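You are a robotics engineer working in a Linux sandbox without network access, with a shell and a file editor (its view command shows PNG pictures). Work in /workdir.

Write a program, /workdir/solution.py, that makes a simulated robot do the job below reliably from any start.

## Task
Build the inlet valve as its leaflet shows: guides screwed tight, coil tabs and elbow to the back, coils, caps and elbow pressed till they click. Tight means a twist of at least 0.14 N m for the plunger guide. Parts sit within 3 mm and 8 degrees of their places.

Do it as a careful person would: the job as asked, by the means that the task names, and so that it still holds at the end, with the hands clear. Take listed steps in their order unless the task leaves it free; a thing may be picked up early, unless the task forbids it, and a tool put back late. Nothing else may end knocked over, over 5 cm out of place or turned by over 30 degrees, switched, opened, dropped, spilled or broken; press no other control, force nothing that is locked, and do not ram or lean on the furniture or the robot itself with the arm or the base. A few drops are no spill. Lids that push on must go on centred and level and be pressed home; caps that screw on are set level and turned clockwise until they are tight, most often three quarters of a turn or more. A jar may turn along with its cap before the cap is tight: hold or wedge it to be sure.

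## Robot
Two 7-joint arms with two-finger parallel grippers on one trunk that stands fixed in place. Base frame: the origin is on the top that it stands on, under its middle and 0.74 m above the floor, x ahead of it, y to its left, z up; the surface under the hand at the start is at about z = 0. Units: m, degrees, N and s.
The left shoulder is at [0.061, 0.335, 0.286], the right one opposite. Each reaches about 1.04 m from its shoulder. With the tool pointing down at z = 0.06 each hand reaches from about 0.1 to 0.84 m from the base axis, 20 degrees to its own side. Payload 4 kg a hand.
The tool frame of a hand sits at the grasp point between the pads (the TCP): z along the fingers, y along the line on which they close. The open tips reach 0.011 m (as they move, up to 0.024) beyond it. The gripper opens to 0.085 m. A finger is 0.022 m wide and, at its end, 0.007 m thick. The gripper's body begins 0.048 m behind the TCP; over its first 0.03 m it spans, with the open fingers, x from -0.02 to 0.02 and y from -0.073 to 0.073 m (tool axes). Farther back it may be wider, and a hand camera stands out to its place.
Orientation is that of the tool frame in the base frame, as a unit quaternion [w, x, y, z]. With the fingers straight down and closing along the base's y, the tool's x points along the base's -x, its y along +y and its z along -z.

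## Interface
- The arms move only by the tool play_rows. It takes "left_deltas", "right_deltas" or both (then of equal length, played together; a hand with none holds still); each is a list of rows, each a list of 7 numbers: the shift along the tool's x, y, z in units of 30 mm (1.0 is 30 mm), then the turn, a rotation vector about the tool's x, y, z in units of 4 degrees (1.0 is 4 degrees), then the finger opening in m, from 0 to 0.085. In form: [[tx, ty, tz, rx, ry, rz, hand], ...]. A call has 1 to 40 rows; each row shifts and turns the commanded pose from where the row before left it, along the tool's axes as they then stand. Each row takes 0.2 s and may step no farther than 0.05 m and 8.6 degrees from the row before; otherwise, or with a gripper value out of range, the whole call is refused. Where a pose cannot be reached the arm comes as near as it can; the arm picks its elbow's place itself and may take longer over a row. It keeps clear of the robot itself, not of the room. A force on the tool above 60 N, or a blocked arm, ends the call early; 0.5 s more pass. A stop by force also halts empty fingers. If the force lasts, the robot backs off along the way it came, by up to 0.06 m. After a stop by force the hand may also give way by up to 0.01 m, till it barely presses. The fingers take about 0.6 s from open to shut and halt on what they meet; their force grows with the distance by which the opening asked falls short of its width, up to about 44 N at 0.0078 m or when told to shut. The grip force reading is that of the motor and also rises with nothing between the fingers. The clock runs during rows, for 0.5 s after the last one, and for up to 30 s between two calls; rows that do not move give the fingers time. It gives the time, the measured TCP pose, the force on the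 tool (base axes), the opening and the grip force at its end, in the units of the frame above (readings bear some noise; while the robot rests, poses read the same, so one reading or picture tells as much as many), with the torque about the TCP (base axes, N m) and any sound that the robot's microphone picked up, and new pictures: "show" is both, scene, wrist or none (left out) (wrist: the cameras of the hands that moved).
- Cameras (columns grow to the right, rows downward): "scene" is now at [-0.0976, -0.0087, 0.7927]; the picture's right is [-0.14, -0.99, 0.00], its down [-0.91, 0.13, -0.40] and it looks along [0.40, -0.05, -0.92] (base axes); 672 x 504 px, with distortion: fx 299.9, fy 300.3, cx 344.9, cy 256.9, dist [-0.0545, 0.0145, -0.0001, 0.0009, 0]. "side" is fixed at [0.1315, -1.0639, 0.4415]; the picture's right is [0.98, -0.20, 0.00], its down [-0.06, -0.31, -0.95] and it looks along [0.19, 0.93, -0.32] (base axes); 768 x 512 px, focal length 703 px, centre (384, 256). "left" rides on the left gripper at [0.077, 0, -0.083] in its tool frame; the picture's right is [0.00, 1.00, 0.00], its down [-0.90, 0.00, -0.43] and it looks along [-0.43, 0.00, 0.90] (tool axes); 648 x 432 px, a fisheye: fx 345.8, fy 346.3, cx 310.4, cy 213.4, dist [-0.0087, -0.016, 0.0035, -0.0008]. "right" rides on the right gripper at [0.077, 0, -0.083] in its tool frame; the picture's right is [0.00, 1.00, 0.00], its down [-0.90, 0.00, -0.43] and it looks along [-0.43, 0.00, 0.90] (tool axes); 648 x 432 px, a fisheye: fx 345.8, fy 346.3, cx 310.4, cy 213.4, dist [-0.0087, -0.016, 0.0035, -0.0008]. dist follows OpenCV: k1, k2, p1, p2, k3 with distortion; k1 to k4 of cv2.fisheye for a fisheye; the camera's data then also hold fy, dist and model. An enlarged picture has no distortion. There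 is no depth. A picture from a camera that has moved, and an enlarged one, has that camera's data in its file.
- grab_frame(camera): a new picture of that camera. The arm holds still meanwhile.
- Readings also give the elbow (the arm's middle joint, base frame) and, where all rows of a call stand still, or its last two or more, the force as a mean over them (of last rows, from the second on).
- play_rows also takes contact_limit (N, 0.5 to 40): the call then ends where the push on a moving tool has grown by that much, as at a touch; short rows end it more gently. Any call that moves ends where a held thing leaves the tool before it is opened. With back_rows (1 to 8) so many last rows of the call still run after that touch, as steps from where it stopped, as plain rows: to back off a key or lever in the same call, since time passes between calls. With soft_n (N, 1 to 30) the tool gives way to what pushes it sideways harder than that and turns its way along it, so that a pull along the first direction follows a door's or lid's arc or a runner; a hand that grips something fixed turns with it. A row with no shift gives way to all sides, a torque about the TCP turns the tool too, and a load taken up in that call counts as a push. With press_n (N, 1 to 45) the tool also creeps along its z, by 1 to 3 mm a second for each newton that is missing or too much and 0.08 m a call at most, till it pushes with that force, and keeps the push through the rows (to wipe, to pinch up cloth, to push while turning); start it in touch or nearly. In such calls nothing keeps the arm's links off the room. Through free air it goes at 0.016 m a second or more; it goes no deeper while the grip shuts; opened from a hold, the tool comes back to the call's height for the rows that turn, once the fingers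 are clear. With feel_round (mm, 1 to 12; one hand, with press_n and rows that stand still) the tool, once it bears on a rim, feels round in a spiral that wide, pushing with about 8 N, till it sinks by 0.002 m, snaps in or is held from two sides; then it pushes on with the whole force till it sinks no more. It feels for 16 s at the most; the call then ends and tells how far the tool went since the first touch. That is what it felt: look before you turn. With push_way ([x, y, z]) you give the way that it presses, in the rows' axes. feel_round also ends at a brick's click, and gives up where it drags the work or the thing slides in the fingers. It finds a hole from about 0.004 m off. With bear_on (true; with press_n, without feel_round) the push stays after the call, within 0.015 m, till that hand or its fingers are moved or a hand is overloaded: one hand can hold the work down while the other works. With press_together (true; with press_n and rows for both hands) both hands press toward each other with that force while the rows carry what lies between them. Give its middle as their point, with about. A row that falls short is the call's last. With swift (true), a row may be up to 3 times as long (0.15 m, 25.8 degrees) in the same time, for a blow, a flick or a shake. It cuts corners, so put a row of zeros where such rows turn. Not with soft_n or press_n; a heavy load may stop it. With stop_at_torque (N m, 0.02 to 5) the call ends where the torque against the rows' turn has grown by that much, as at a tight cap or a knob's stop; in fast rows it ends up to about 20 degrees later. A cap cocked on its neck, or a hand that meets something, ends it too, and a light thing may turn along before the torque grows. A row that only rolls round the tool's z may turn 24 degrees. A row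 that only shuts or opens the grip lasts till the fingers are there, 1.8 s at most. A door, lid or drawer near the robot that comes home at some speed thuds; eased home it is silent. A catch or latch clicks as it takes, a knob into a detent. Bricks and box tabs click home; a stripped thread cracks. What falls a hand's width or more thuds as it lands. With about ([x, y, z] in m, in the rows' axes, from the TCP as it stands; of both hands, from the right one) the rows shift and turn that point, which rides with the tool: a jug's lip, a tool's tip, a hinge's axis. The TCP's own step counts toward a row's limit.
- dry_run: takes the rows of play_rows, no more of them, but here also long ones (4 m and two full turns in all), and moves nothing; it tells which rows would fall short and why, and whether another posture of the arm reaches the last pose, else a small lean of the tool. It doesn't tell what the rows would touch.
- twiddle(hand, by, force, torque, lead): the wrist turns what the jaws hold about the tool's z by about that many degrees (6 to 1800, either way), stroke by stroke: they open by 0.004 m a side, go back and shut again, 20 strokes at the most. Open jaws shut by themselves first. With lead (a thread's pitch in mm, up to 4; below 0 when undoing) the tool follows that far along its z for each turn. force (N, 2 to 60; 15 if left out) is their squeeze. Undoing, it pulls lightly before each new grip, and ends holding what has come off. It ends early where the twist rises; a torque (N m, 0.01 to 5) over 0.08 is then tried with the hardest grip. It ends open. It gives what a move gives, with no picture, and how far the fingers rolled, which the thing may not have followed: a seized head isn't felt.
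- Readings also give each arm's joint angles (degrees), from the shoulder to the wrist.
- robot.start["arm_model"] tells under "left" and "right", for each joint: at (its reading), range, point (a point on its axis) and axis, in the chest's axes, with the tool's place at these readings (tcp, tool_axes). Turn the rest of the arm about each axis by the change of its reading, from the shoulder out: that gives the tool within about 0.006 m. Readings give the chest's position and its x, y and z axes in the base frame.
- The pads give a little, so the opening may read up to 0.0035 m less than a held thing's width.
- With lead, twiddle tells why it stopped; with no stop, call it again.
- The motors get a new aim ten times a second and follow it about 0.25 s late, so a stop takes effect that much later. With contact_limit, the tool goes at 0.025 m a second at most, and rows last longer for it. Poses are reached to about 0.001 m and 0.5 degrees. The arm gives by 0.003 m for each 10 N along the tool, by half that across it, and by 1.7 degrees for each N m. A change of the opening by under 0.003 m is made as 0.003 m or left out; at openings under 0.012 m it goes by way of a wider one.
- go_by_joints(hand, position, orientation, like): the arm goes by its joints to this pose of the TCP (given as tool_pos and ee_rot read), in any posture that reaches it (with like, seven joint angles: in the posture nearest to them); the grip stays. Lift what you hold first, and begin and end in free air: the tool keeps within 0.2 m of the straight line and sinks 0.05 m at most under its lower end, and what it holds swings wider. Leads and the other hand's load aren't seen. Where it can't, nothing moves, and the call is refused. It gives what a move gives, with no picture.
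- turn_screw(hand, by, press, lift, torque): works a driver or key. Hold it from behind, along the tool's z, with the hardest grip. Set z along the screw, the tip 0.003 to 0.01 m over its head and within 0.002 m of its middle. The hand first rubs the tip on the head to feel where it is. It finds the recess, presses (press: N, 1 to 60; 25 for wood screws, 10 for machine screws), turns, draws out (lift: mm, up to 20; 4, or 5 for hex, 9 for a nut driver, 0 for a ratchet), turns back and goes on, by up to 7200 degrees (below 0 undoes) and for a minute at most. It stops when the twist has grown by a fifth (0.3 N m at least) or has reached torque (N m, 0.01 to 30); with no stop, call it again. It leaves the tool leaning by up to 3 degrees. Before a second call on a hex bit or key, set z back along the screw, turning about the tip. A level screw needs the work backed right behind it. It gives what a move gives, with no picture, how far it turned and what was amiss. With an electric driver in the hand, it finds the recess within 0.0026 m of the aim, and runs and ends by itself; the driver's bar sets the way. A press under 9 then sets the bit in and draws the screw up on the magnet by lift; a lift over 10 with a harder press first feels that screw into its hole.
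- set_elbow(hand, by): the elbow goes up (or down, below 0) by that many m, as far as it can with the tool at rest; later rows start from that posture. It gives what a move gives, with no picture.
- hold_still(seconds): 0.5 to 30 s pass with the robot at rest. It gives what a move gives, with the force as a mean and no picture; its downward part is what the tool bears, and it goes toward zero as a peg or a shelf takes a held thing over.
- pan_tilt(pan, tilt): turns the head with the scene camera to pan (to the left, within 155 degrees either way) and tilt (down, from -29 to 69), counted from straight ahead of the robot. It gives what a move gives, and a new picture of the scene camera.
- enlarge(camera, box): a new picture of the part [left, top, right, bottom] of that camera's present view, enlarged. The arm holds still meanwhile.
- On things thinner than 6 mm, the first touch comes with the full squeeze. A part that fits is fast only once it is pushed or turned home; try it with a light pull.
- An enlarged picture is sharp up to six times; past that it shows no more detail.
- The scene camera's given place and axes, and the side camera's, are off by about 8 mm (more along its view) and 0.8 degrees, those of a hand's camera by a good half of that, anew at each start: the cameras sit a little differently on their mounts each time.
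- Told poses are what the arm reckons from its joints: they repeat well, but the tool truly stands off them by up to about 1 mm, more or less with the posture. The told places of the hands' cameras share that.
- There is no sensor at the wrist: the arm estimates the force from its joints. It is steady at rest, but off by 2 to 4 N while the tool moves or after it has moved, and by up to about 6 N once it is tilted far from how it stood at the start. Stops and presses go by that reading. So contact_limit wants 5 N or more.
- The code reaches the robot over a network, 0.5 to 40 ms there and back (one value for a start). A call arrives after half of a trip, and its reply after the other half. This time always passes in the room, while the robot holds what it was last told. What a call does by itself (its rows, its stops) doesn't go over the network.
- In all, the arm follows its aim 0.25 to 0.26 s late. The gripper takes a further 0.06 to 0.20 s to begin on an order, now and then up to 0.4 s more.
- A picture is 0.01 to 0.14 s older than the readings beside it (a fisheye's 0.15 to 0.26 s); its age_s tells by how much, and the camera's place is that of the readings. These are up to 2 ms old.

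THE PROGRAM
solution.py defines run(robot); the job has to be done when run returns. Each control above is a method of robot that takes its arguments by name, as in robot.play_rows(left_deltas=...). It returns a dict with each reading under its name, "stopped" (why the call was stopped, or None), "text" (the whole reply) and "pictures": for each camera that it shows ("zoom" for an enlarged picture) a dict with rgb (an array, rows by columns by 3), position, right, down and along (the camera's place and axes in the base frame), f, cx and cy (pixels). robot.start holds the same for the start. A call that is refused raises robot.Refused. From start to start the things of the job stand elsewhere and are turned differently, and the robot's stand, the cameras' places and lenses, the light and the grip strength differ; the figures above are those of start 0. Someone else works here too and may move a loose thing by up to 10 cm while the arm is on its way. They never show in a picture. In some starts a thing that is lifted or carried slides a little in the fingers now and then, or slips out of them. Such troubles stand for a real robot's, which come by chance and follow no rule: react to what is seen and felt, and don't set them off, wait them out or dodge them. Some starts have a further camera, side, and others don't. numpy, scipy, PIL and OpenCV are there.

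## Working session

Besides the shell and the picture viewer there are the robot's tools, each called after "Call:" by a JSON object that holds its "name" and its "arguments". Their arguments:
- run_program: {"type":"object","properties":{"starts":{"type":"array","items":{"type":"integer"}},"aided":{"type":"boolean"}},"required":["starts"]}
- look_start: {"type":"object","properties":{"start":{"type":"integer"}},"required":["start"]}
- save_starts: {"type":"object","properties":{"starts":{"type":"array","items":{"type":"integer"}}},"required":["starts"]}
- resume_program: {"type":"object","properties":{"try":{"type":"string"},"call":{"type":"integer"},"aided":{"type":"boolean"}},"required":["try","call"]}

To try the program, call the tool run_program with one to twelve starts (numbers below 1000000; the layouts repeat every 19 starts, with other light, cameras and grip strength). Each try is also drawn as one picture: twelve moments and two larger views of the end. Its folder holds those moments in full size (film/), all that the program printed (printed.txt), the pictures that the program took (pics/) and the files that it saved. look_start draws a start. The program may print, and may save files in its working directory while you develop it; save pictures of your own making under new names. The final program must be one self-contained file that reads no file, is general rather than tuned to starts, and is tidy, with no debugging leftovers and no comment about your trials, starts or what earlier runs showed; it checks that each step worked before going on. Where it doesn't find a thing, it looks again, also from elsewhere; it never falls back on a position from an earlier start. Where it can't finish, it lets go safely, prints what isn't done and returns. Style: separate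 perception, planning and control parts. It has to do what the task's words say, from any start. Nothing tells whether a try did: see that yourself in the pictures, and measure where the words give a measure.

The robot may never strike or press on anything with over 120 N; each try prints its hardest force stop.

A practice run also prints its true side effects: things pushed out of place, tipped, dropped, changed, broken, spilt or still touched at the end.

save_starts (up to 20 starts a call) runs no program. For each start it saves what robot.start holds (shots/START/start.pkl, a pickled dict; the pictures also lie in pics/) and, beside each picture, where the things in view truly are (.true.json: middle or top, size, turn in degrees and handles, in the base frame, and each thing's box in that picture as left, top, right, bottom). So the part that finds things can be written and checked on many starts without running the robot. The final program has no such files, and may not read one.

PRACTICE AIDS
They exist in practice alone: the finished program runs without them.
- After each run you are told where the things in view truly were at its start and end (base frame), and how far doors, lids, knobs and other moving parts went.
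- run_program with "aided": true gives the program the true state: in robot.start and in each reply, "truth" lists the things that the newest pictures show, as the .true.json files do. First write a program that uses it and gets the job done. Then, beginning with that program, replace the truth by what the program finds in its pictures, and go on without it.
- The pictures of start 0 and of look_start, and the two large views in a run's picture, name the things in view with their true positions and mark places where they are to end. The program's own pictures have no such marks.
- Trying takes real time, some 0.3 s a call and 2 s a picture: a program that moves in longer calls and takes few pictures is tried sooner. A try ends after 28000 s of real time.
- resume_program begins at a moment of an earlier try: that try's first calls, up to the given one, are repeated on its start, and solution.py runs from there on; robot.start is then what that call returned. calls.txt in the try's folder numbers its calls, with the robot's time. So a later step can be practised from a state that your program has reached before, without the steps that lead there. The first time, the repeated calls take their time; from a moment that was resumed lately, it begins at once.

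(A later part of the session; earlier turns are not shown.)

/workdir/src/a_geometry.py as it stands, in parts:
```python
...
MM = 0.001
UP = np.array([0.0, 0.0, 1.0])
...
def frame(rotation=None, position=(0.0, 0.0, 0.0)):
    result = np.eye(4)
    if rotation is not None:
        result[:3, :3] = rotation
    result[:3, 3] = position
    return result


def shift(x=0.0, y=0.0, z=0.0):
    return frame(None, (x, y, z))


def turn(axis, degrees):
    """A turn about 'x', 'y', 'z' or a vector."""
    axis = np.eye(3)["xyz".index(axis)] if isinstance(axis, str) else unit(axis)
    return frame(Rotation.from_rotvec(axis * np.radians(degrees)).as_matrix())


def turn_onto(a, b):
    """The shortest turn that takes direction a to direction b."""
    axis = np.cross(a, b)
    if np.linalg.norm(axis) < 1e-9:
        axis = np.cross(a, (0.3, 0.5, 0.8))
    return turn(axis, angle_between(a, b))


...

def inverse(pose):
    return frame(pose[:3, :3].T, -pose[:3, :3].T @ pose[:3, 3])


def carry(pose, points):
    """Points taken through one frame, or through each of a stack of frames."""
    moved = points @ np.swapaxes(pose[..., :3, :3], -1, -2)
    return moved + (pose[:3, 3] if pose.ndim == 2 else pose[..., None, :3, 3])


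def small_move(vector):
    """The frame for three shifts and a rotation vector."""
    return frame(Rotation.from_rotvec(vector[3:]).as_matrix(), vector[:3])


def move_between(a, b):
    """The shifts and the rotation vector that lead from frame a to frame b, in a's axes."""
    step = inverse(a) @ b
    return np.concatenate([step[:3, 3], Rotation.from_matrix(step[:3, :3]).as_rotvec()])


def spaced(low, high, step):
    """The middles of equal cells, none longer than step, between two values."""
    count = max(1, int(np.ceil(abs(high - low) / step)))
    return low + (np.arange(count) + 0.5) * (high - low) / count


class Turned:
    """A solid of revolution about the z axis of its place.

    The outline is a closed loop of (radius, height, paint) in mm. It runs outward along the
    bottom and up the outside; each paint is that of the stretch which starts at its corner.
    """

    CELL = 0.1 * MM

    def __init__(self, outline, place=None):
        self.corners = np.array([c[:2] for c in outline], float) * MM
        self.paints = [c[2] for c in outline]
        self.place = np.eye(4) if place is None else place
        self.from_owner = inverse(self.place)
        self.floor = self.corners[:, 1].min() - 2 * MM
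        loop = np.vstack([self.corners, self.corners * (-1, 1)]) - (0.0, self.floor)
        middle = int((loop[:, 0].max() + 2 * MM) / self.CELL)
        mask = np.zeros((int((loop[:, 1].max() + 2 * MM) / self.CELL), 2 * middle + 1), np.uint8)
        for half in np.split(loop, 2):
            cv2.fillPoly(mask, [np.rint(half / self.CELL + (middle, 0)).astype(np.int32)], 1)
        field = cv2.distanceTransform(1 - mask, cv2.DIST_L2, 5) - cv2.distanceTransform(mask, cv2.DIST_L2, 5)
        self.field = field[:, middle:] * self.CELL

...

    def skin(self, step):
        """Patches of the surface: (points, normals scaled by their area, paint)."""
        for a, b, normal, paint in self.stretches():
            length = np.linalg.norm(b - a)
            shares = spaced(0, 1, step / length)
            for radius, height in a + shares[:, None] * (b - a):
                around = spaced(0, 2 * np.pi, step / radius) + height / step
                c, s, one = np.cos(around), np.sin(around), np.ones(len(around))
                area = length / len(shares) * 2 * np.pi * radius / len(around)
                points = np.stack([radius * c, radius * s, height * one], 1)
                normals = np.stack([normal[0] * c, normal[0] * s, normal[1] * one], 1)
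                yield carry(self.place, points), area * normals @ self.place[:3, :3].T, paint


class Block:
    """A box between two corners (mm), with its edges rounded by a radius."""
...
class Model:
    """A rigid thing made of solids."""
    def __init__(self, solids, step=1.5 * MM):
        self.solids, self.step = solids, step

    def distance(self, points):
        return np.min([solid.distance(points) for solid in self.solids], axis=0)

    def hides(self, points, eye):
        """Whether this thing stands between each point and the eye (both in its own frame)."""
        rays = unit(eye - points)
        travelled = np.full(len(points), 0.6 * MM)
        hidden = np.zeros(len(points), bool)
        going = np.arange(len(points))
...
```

View /workdir/pics/a.png

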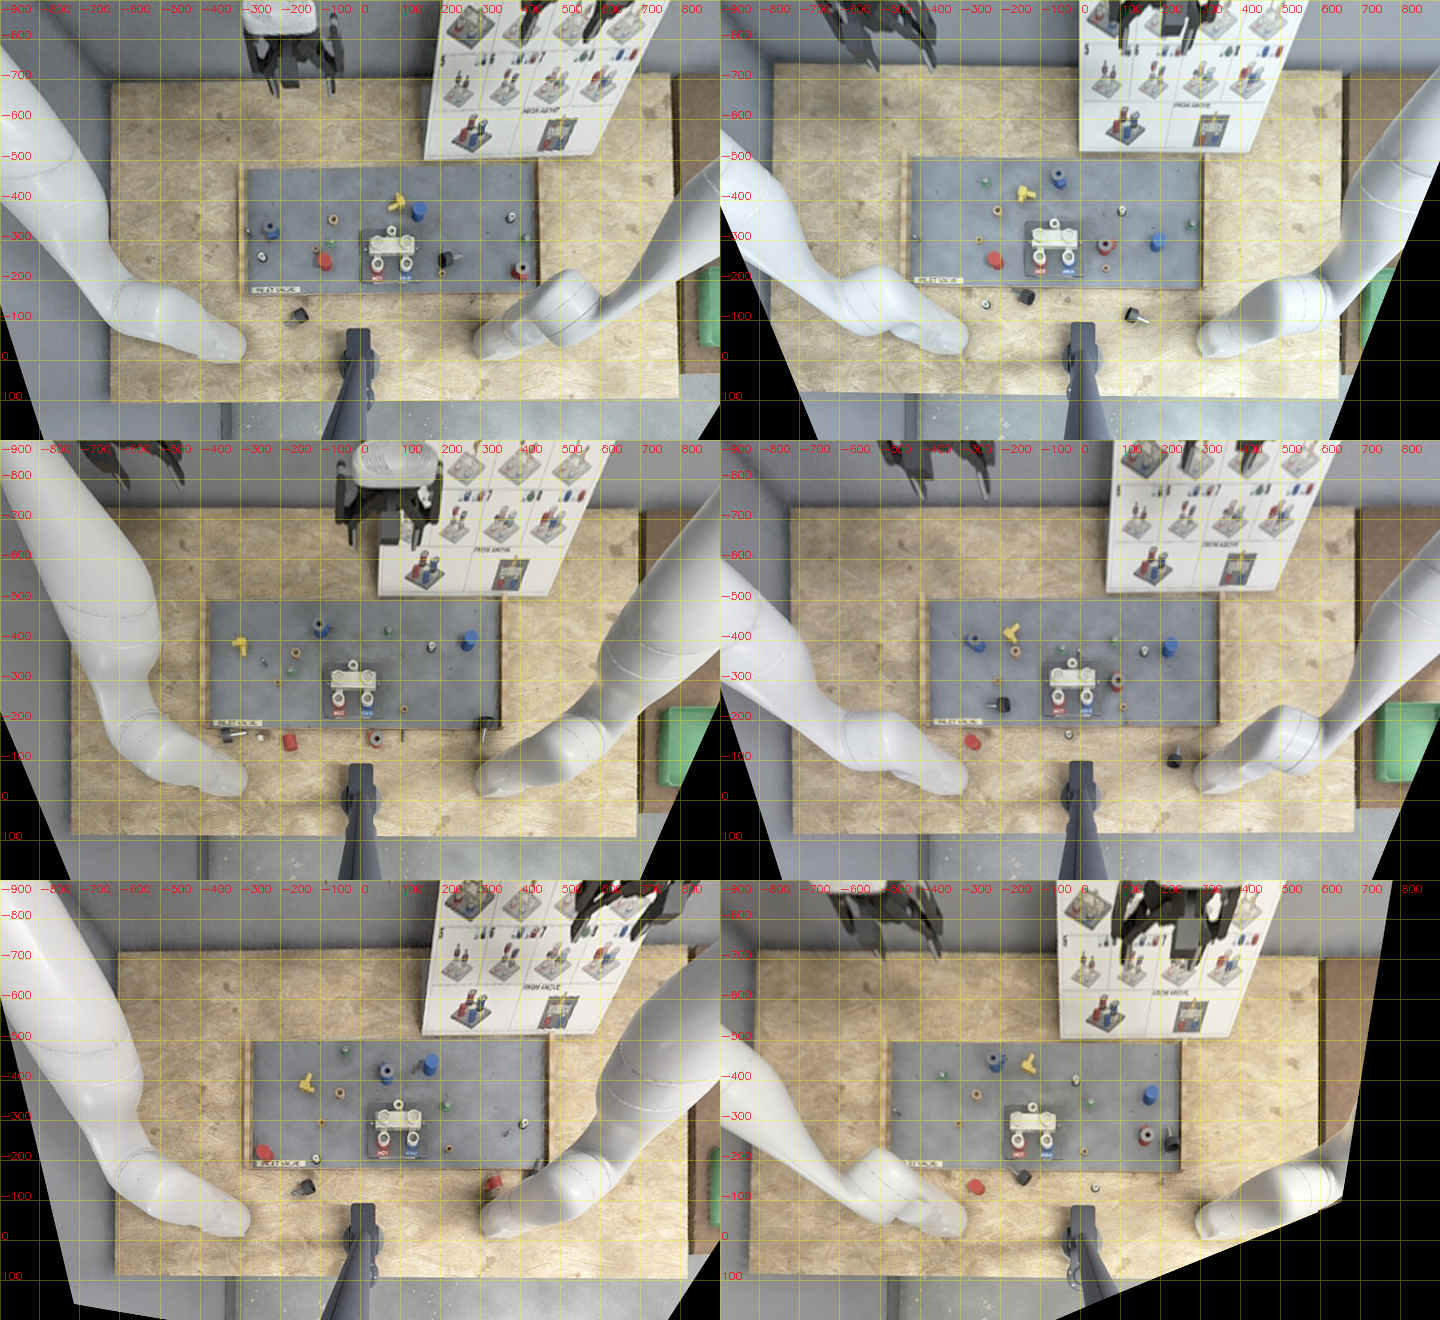

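```bash
cd /workdir && python3 - <<'E'
s=open('src/a_geometry.py').read()
s=s.replace('''    The outline is a closed loop of (radius, height, paint) in mm. It runs outward along the
    bottom and up the outside; each paint is that of the stretch which starts at its corner.
    """''','''    The outline is a closed loop of (radius, height) in mm that runs outward along the bottom
    and up the outside. A word among the corners names the paint of the stretches that follow.
    """''')
s=s.replace('''    def __init__(self, outline, place=None):
        self.corners = np.array([c[:2] for c in outline], float) * MM
        self.paints = [c[2] for c in outline]
''','''    def __init__(self, *outline, place=None):
        corners, self.paints, paint = [], [], "plain"
        for item in outline:
            if isinstance(item, str):
                paint = item
            else:
                corners.append(item)
                self.paints.append(paint)
        self.corners = np.array(corners, float) * MM
''')
s=s.replace('''    def skin(self, step):
        for axis, side in itertools.product(range(3), (-1, 1)):''','''    def lattice(self, step):
        """Points all over the surface, with its edges and corners among them."""
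        ranges = [np.linspace(-1, 1, int(np.ceil(2 * h / step)) + 1) for h in self.half]
        points = np.array(list(itertools.product(*ranges)))
        return self.middle + points[np.abs(points).max(1) == 1] * self.half

    def skin(self, step):
        for axis, side in itertools.product(range(3), (-1, 1)):''')
s=s.replace('''def turn_onto(a, b):''','''def turns(axis, degrees):
    """A stack of frames, turned about 'x', 'y' or 'z' by each of the angles."""
    angles = np.radians(np.asarray(degrees, float))
    first, second = ("xyz".index(axis) + 1) % 3, ("xyz".index(axis) + 2) % 3
    result = np.tile(np.eye(4), angles.shape + (1, 1))
    result[..., first, first] = result[..., second, second] = np.cos(angles)
    result[..., second, first], result[..., first, second] = np.sin(angles), -np.sin(angles)
    return result


def shifts(vectors):
    """A stack of frames, shifted by each of the vectors."""
    result = np.tile(np.eye(4), np.shape(vectors)[:-1] + (1, 1))
    result[..., :3, 3] = vectors
    return result


def turn_onto(a, b):''')
s=s.replace('''def inverse(pose):
    return frame(pose[:3, :3].T, -pose[:3, :3].T @ pose[:3, 3])
''','''def wrapped(degrees):
    return (degrees + 180.0) % 360.0 - 180.0


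def inverse(pose):
    return np.linalg.inv(pose)
''')
s=s.replace('''def spaced(low''','''def apart(a, b):
    """The distance and the angle in degrees between two frames."""
    move = move_between(a, b)
    return np.linalg.norm(move[:3]), np.degrees(np.linalg.norm(move[3:]))


def between(a, b, share):
    """The frame that lies a share of the straight way from a to b."""
    return a @ small_move(move_between(a, b) * share)


def ramp(value, zero, one):
    """Runs from 0 to 1 as the value goes from the one mark to the other."""
    return np.clip((value - zero) / (one - zero), 0.0, 1.0)


def spaced(low''')
s=s.replace('''        self.solids, self.step = solids, step

    def distance''','''        self.solids, self.step = solids, step

    @functools.cached_property
    def bounds(self):
        """The middle and the radius of a ball round the whole of it."""
        points = self.skin(2 * self.step)[0]
        middle = (points.min(0) + points.max(0)) / 2
        return middle, np.linalg.norm(points - middle, axis=1).max() + self.step

    def distance''')
open('src/a_geometry.py','w').write(s)
E
cat > src/0_head.py <<'E'
import dataclasses
import functools
import itertools

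import cv2
import numpy as np
from scipy import ndimage
from scipy.spatial.transform import Rotation


E
cat > src/b_catalogue.py <<'E'


# ======================================================================================
# Catalogue: the shapes of the parts, the valve, the board and the hand (sizes in mm)
# ======================================================================================

@dataclasses.dataclass(eq=False)
class Hold:
    """Where the pads may pinch a part: between them lie the contact points, in its own frame."""

    width: float
    contacts: np.ndarray
    closing: tuple = None       # the line on which they close; None for any across the z axis


def along_axis(width, low, high):
    return Hold(width * MM, np.outer(spaced(low, high, 1.0), UP) * MM)


def across_faces(width, middle, radius, closing):
    ring = [(radius * np.cos(a), radius * np.sin(a), 0) for a in spaced(0, 2 * np.pi, 0.5)]
    return Hold(width * MM, (carry(turn_onto(UP, closing), np.array(ring)) + middle) * MM, closing)


@dataclasses.dataclass(eq=False)
class Kind:
    """A sort of thing. Its own z axis points up when it sits in the valve."""

    name: str
    model: Model
    colour: str                 # the paint that gives it away in a picture
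    rests: tuple = ((0, 0),)    # how it may lie: (tilt about y, after a spin about z)
    holds: tuple = ()
    round: bool = True          # whether a spin about z leaves it as it was
    height: float = 0.0
    delicate: bool = False


def coil_kind(colour):
    pins = [Block((22, y - 0.4, 20), (30, y + 0.4, 26), "steel") for y in (-4.4, 4.4)]
    body = Turned("steel", (8.3, 0), (16, 0), (16, 2), colour, (15.7, 2.01), "steel", (15.7, 30), (16, 30.01),
                  (16, 32), "shade", (6.9, 32), "steel", (6.9, 1.4))
    model = Model([body, Block((12, -8.8, 16), (22, 8.8, 29), colour, 0.7), *pins])
    rests = [(0, 0), (180, 0), *itertools.product((45, 90, 135), (-65, 65)), (45, 0), (45, 180), (90, 180)]
    return Kind(f"{colour} coil", model, colour, tuple(rests), (along_axis(32, 0, 32),), False, 32 * MM)


def cap_kind(colour):
    model = Model([Turned(colour, (13.7, 0), (16.25, 0), (16.25, 32), (15.4, 33), (0, 33), (0, 31), (13.7, 31))])
    rests = ((0, 0), (25, 0), (90, 0), (155, 0), (180, 0))
    return Kind(f"{colour} cap", model, colour, rests, (along_axis(32.5, 0, 32),), height=33 * MM)


def elbow_kind():
    barbs = [corner for z in (14.95, 20.7, 26.45) for corner in ((5.4, z), (6.3, z + 0.01))]
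    model = Model([Block((-9, -9, 12), (9, 9, 34), "yellow", 2.7),
                   Turned("yellow", (0, 0), (4.7, 0), (6, 1.3), (6, 13), (0, 13)),
                   Turned("yellow", (0, 8), (5.4, 8), *barbs, (5.4, 32.2), (0, 32.2),
                          place=shift(z=25 * MM) @ turn("y", 90))])
    holds = (across_faces(41.2, (11.6, 0, 25), 4, (1, 0, 0)), across_faces(18, (0, 0, 27), 4, (0, 1, 0)),
             across_faces(34, (0, 0, 17), 3.5, (0, 0, 1)))
    rests = ((90, 90), (90, -90), (90, 180), (180, 0), (35, 0))
    return Kind("elbow", model, "yellow", rests, holds, False, 34 * MM)


ELBOW = elbow_kind()
DIAPHRAGM = Kind(
    "diaphragm",
    Model([Turned("black", (0, 0), (10.05, 0), (10.85, 0.8), (10.85, 3), "white", (6.9, 3), (6.9, 15), (5.3, 15),
                  "shade", (4.2, 13.9), (4.2, 7), (0, 7))], MM),
    "black", ((0, 0), (25, 0), (47, 0), (75, 0), (108, 0), (180, 0)), (along_axis(13.8, 4, 15),),
    height=15 * MM, delicate=True)
PLUNGER = Kind(
    "plunger", Model([Turned("steel", (0, 0), (3, 0), (4, 1), (4, 29), (3, 30), (0, 30))], MM),
    "steel", ((0, 0), (70, 0), (90, 0)), (along_axis(8, 1, 29),), height=30 * MM)
GUIDE = Kind(
    "guide",
    Model([Turned("black", (15.1, 0), (17.4, 0), (17.4, 18.7), (16.8, 18.71), (16.8, 21.2), "steel", (6.55, 21.2),
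                  (6.55, 56.2), (4.75, 58), "black", (0, 58), (0, 19), (15.1, 19))]),
    "black", ((0, 0), (20, 0), (75, 0), (90, 0), (106, 0), (124, 0)),
    (along_axis(13.1, 23, 56), along_axis(35.4, 0, 19)), height=58 * MM)
SCREEN = Kind(
    "screen",
    Model([Turned("green", (0, 0), (7.8, 0), (9, 1.2), (9, 6), (12.3, 6), (12.3, 8.6), "steel", (7.5, 8.6),
                  (7.4, 18), (5.1, 20), (0, 20))], MM),
    "green", ((0, 0), (30, 0), (60, 0), (118, 0), (180, 0)), (along_axis(15, 9.5, 18),),
    height=20 * MM, delicate=True)
COILS = {colour: coil_kind(colour) for colour in ("red", "blue")}
CAPS = {colour: cap_kind(colour) for colour in ("red", "blue")}
HOLDERS = [Kind("holder", Model([Turned("brown", (inner, 0), (outer, 0), (outer, height), (inner, height))], MM),
                "brown") for inner, outer, height in ((6.3, 10.5, 12), (4.3, 7.5, 12))]

# The valve's frame: on the board under its middle, x to the back, y to the hot side.
SIDES = {"red": 34, "blue": -34}
SEAT_X, INLET_X, OUTLET_X = 16, -32, 48


def valve_kind():
    def socket(x, y, foot, top, outer, inner, floor, chamfer):
        return Turned("white", (0, foot), (outer, foot), (outer, top), (inner + chamfer, top), "shade",
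                      (inner, top - chamfer), (inner, floor), (0, floor), place=shift(x * MM, y * MM))

    solids = [Block((-65, -71, 0), (65, 71, 14), "steel"), Block((-3, -54, 14), (35, 54, 33), "white", 2.5),
              Block((33, -11, 14), (60, 11, 23), "white", 1.5), socket(OUTLET_X, 0, 22, 37, 10.55, 6.15, 23, 1.2)]
    for colour, y in SIDES.items():
        solids += [socket(SEAT_X, y, 32, 46, 14.1, 11.4, 40.4, 1), socket(INLET_X, y, 23, 41, 13.25, 9.25, 27, 1),
                   Turned(colour, (0, 14), (16.45, 14), (16.45, 24), (0, 24), place=shift(INLET_X * MM, y * MM)),
                   Block((-18, y - 7.8, 14), (-1, y + 7.8, 23.8), "white", 1.5)]
    return Kind("valve", Model(solids, 2 * MM), "white", round=False)


VALVE = valve_kind()

# The board's frame: on the table under its middle. The leaflet stands behind it.
BOARD_TOP = 11 * MM
BOARD_HALF = np.array([160, 370]) * MM
BOARD = Model([Block((-160, -370, 0), (160, 370, 11)), Block((-160, 360, 0), (160, 370, 33)),
               Block((-160, -370, 0), (160, -360, 33))], 4 * MM)
ROOM = Model([Block((178, -900, 0), (600, 900, 120)), Block((215, -900, 0), (600, 900, 280)),
              Block((370, -900, 0), (600, 900, 900)), Block((-500, 690, 0), (600, 900, 900))], 0.1)


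@dataclasses.dataclass(eq=False)
class Step:
    """One part of the leaflet: where the part ends in the valve, and how it gets there."""

    kind: Kind
    where: str
    home: np.ndarray
    travel: float               # how far above its home it meets what takes it
    fastening: str = None       # None, "click" or "screw"

    def __str__(self):
        return f"{self.kind.name} ({self.where})"


def leaflet():
    def on_both_sides(kinds, where, x, z, travel, fastening=None):
        return [Step(kinds[colour] if isinstance(kinds, dict) else kinds, f"{colour} {where}",
                     shift(x * MM, y * MM, z * MM), travel * MM, fastening) for colour, y in SIDES.items()]

    return [Step(ELBOW, "outlet", shift(OUTLET_X * MM, 0, 25 * MM), 12 * MM, "click"),
            *on_both_sides(DIAPHRAGM, "seat", SEAT_X, 40.4, 5.6),
            *on_both_sides(PLUNGER, "seat", SEAT_X, 47.4, 8),
            *on_both_sides(GUIDE, "seat", SEAT_X, 37.8, 40, "screw"),
            *on_both_sides(COILS, "seat", SEAT_X, 59.2, 36.6, "click"),
            *on_both_sides(SCREEN, "inlet", INLET_X, 34.3, 6.7),
            *on_both_sides(CAPS, "inlet", INLET_X, 24.2, 30, "click")]


# The hand, in its tool frame.
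PAD_HALF_WIDTH = 11 * MM
FULL_OPENING = 85 * MM
TOOL_DOWN = frame(np.diag([-1.0, 1.0, -1.0]))
CAMERA_ON_TOOL = frame(np.array([[0, -0.9026, -0.4305], [1, 0, 0], [0, -0.4305, 0.9026]]), (0.077, 0, -0.083))


def tip_reach(opening):
    """How far the finger tips lie beyond the tool's point."""
    return np.interp(opening / MM, (0, 14, 24, 36, 45, 56, 85), (23.6, 24, 23.6, 22.5, 21.5, 19.5, 11)) * MM


@functools.lru_cache(maxsize=None)
def hand_shape(opening_mm):
    """The fingers as a model, and points all over the hand and the wrist."""
    gap, tip = opening_mm / 2, tip_reach(opening_mm * MM) / MM
    fingers = [(Block((-x, side * inner, low), (x, side * outer, high)), step) for side in (-1, 1)
               for x, inner, outer, low, high, step in (
                   (11, gap, gap + 7, tip - 6, tip, 3), (11, gap, gap + 13, tip - 38, tip - 6, 5),
                   (19, max(gap - 8, 1), gap + 28, tip - 58, tip - 38, 8))]
    reach = max(gap + 28, 64)
    body = [(Block((-20, -reach, -85), (20, reach, tip - 58)), 13), (Block((-55, -18, -118), (-20, 18, -82)), 15),
            (Block((62, -15, -115), (98, 15, -81)), 12), (Block((35, -47, -163), (80, 47, -140)), 24),
            (Block((-38, -38, -220), (38, 38, -85)), 26), (Block((-48, -48, -355), (48, 48, -220)), 34)]
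    points = np.vstack([block.lattice(step * MM) for block, step in fingers + body])
    return Model([block for block, _ in fingers]), points
E
cat > src/e_kinematics.py <<'E'


# ======================================================================================
# Planning: what the arms can reach, what is in the way, and routes
# ======================================================================================

class Kinematics:
    """An arm with its elbow straight up. Angles count in degrees about +z and +y in turn."""

    def __init__(self, model, chest):
        move, points, axes = chest, [], []
        for at, point, axis in zip(model["at"], np.array(model["point"]), np.array(model["axis"])):
            points.append(carry(move, point))
            axes.append(move[:3, :3] @ axis)
            move = move @ shifts(point) @ turn(axis, -at) @ shifts(-point)
        tool = move @ frame(np.array(model["tool_axes"]).T, model["tcp"])
        self.signs = np.sign(np.array(axes)[:, 1:].sum(1))
        self.shoulder = np.array([*points[0][:2], points[1][2]])
        self.upper, self.fore = points[3][2] - points[1][2], points[5][2] - points[3][2]
        self.aside = points[5][1] - points[0][1]
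        self.hand = shifts(-points[5]) @ tool

    def pose(self, angles):
        base, lift, _, bend, twist, pitch, roll = np.moveaxis(angles, -1, 0)
        return (shifts(self.shoulder) @ turns("z", base) @ turns("y", lift) @ shift(0, self.aside, self.upper)
                @ turns("y", bend) @ shift(z=self.fore) @ turns("z", twist) @ turns("y", pitch) @ turns("z", roll)
                @ self.hand)

    def postures(self, poses):
        """The angles for each pose, with the wrist folded one way and the other."""
        wrists = poses @ inverse(self.hand)
        x, y, z = np.moveaxis(wrists[..., :3, 3] - self.shoulder, -1, 0)
        out = np.sqrt(np.maximum(x * x + y * y - self.aside ** 2, 1e-6))
        base = np.degrees(np.arctan2(y, x) - np.arctan2(self.aside, out))
        cosine = (out * out + z * z - self.upper ** 2 - self.fore ** 2) / (2 * self.upper * self.fore)
        bend = np.arccos(np.clip(cosine, -1, 1))
        lift = np.arctan2(out, z) - np.arctan2(self.fore * np.sin(bend), self.upper + self.fore * np.cos(bend))
        rest = turns("y", -np.degrees(lift + bend)) @ turns("z", -base) @ wrists
        twist = np.degrees(np.arctan2(rest[..., 1, 2], rest[..., 0, 2]))
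        pitch = np.degrees(np.arccos(np.clip(rest[..., 2, 2], -1, 1)))
        roll = np.degrees(np.arctan2(rest[..., 2, 1], -rest[..., 2, 0]))
        arm = [base, np.degrees(lift), 0 * base, np.degrees(bend)]
        return np.stack([np.stack(arm + [twist, pitch, roll], -1),
                         np.stack(arm + [wrapped(twist + 180), -pitch, wrapped(roll + 180)], -1)], -2)

    @staticmethod
    def awkwardness(angles):
        """About 0 for an easy posture, 1 and more near the joints' ends, infinite beyond them."""
        base, _, _, bend, twist, pitch, roll = np.moveaxis(np.abs(angles), -1, 0)
        near = np.stack([ramp(base, 90, 150), ramp(bend, 132, 143), ramp(bend, 55, 15), ramp(twist, 80, 165),
                         ramp(pitch, 98, 114), ramp(roll, 130, 168)])
        return np.where(near.max(0) < 1, 2 * (near ** 2).sum(0) + 0.5 * ramp(pitch, 20, 0), np.inf)

    def strain(self, poses):
        return self.awkwardness(self.postures(poses)).min(-1)

    def way(self, start, joints, goal):
        """Tool poses from start to goal along which no joint has to pass its end."""
        now = np.array(joints) * self.signs
        starts, goals = self.postures(start), self.postures(goal)
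        starts[:, 4::2] = now[4::2] + wrapped(starts[:, 4::2] - now[4::2])
        first = starts[np.argmin(np.abs(starts - now)[:, 4:].sum(1))]
        last = goals[np.argmin(np.minimum(self.awkwardness(goals), 50) + np.abs(goals - first).sum(1) / 200)]
        shares = np.linspace(0, 1, 2 + int(np.abs(last - first).max() / 8))[1:]
        poses = self.pose(first + np.outer(shares, last - first))
        poses[:, 2, 3] = start[2, 3] + shares * (goal[2, 3] - start[2, 3])
        return [*poses[:-1], goal]
E
python3 - <<'E'
import pickle,time
for f in ('0_head','a_geometry','b_catalogue','c_views','e_kinematics'): exec(open(f'/workdir/src/{f}.py').read())
st=pickle.load(open('/workdir/shots/0/start.pkl','rb'))
np.set_printoptions(precision=4,suppress=True,linewidth=150)
for h in('left','right'):
    K=Kinematics(st['arm_model'][h],frame(np.array(st['chest axes']).T,st['chest position']))
    print(K.signs,K.shoulder,K.upper,K.fore,K.aside,K.hand)
    P=shift(0.4,0.3 if h=='left' else -0.3,0.26)@turn('z',180)@TOOL_DOWN
    a=K.postures(P); print(a*K.signs,K.awkwardness(a),np.abs(K.pose(a)-P).max())
print(len(hand_shape(30)[1]))
E
```

```text
[-1.  1.  1.  1.  1.  1.  1.] [0.0598 0.3301 0.2858] 0.4207439046195874 0.31440711879491734 -0.0011741022472410156 [[-1.      0.0005 -0.      0.0001]
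 [-0.0005 -1.     -0.     -0.0002]
 [-0.     -0.      1.      0.3095]
 [ 0.      0.      0.      1.    ]]
[[   4.8325    7.7661   -0.      107.2964    0.001    64.9381   -4.8615]
 [   4.8325    7.7661   -0.      107.2964 -179.999   -64.9381  175.1385]] [ 0. inf] 8.62641140963106e-07
[ 1.  1. -1.  1. -1.  1. -1.] [ 0.06   -0.3299  0.2858] 0.42073375311804945 0.31437591319651814 0.0011914095516283862 [[-1.      0.0006  0.0001 -0.0001]
 [-0.0006 -1.     -0.      0.0002]
 [ 0.0001 -0.      1.      0.3095]
 [ 0.      0.      0.      1.    ]]
[[  4.7919   7.7061  -0.     107.369   -0.0011  64.92    -4.7595]
 [  4.7919   7.7061  -0.     107.369  179.9989 -64.92   175.2405]] [ 0. inf] 1.2049993116658442e-06
1208
```

```bash
cd /workdir; ls -la . src exp; wc src/*
```

```text
.:
total 60
drwxr-xr-x  8 agent agent 4096 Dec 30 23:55 .
drwxr-xr-x 22 root  root  4096 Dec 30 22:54 ..
drwxr-xr-x  2 agent agent 4096 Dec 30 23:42 exp
-rw-r--r--  1 agent agent  261 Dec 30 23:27 lm.py
-rw-r--r--  1 agent agent  857 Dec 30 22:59 mont.py
drwxr-xr-x  2 agent agent 4096 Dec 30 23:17 pics
-rw-r--r--  1 agent agent  285 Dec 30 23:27 pr.sh
drwxr-xr-x 17 agent agent 4096 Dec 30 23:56 runs
drwxr-xr-x 21 agent agent 4096 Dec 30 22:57 shots
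-rw-r--r--  1 agent agent 8402 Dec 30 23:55 solution.py
drwxr-xr-x  2 agent agent 4096 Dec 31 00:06 src
drwxr-xr-x  3 agent agent 4096 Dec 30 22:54 start0

exp:
total 92
drwxr-xr-x 2 agent agent 4096 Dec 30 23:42 .
drwxr-xr-x 8 agent agent 4096 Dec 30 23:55 ..
-rw-r--r-- 1 agent agent 5412 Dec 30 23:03 base.py
-rw-r--r-- 1 agent agent 1126 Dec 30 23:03 e3.py
-rw-r--r-- 1 agent agent 1203 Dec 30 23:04 e4.py
-rw-r--r-- 1 agent agent 2159 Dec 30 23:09 e5.py
-rw-r--r-- 1 agent agent 4423 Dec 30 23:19 e6.py
-rw-r--r-- 1 agent agent  905 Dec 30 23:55 e7.py
-rw-r--r-- 1 agent agent  827 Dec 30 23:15 partfit.py
-rw-r--r-- 1 agent agent 4243 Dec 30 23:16 partfit2.py
-rw-r--r-- 1 agent agent 2128 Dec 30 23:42 rhead.py
-rw-r--r-- 1 agent agent 2655 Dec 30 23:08 shapefit.py
-rw-r--r-- 1 agent agent  975 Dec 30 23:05 util.py
-rw-r--r-- 1 agent agent 2165 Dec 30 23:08 valve.pkl
-rw-r--r-- 1 agent agent 2248 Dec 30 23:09 valve2.pkl
-rw-r--r-- 1 agent agent 4975 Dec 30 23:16 valve3.pkl
-rw-r--r-- 1 agent agent 1787 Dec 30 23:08 valvefit.py
-rw-r--r-- 1 agent agent 1307 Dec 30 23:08 valvefit2.py
-rw-r--r-- 1 agent agent 2347 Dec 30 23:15 valvefit3.py

src:
total 48
drwxr-xr-x 2 agent agent  4096 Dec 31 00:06 .
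drwxr-xr-x 8 agent agent  4096 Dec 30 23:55 ..
-rw-r--r-- 1 agent agent   157 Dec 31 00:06 0_head.py
-rw-r--r-- 1 agent agent 12050 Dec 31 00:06 a_geometry.py
-rw-r--r-- 1 agent agent  8820 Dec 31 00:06 b_catalogue.py
-rw-r--r-- 1 agent agent  7076 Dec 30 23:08 c_views.py
-rw-r--r-- 1 agent agent  3981 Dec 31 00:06 e_kinematics.py
   10    20   157 src/0_head.py
  277  1460 12050 src/a_geometry.py
  176  1255  8820 src/b_catalogue.py
  124   849  7076 src/c_views.py
   67   464  3981 src/e_kinematics.py
  654  4048 32084 total
```

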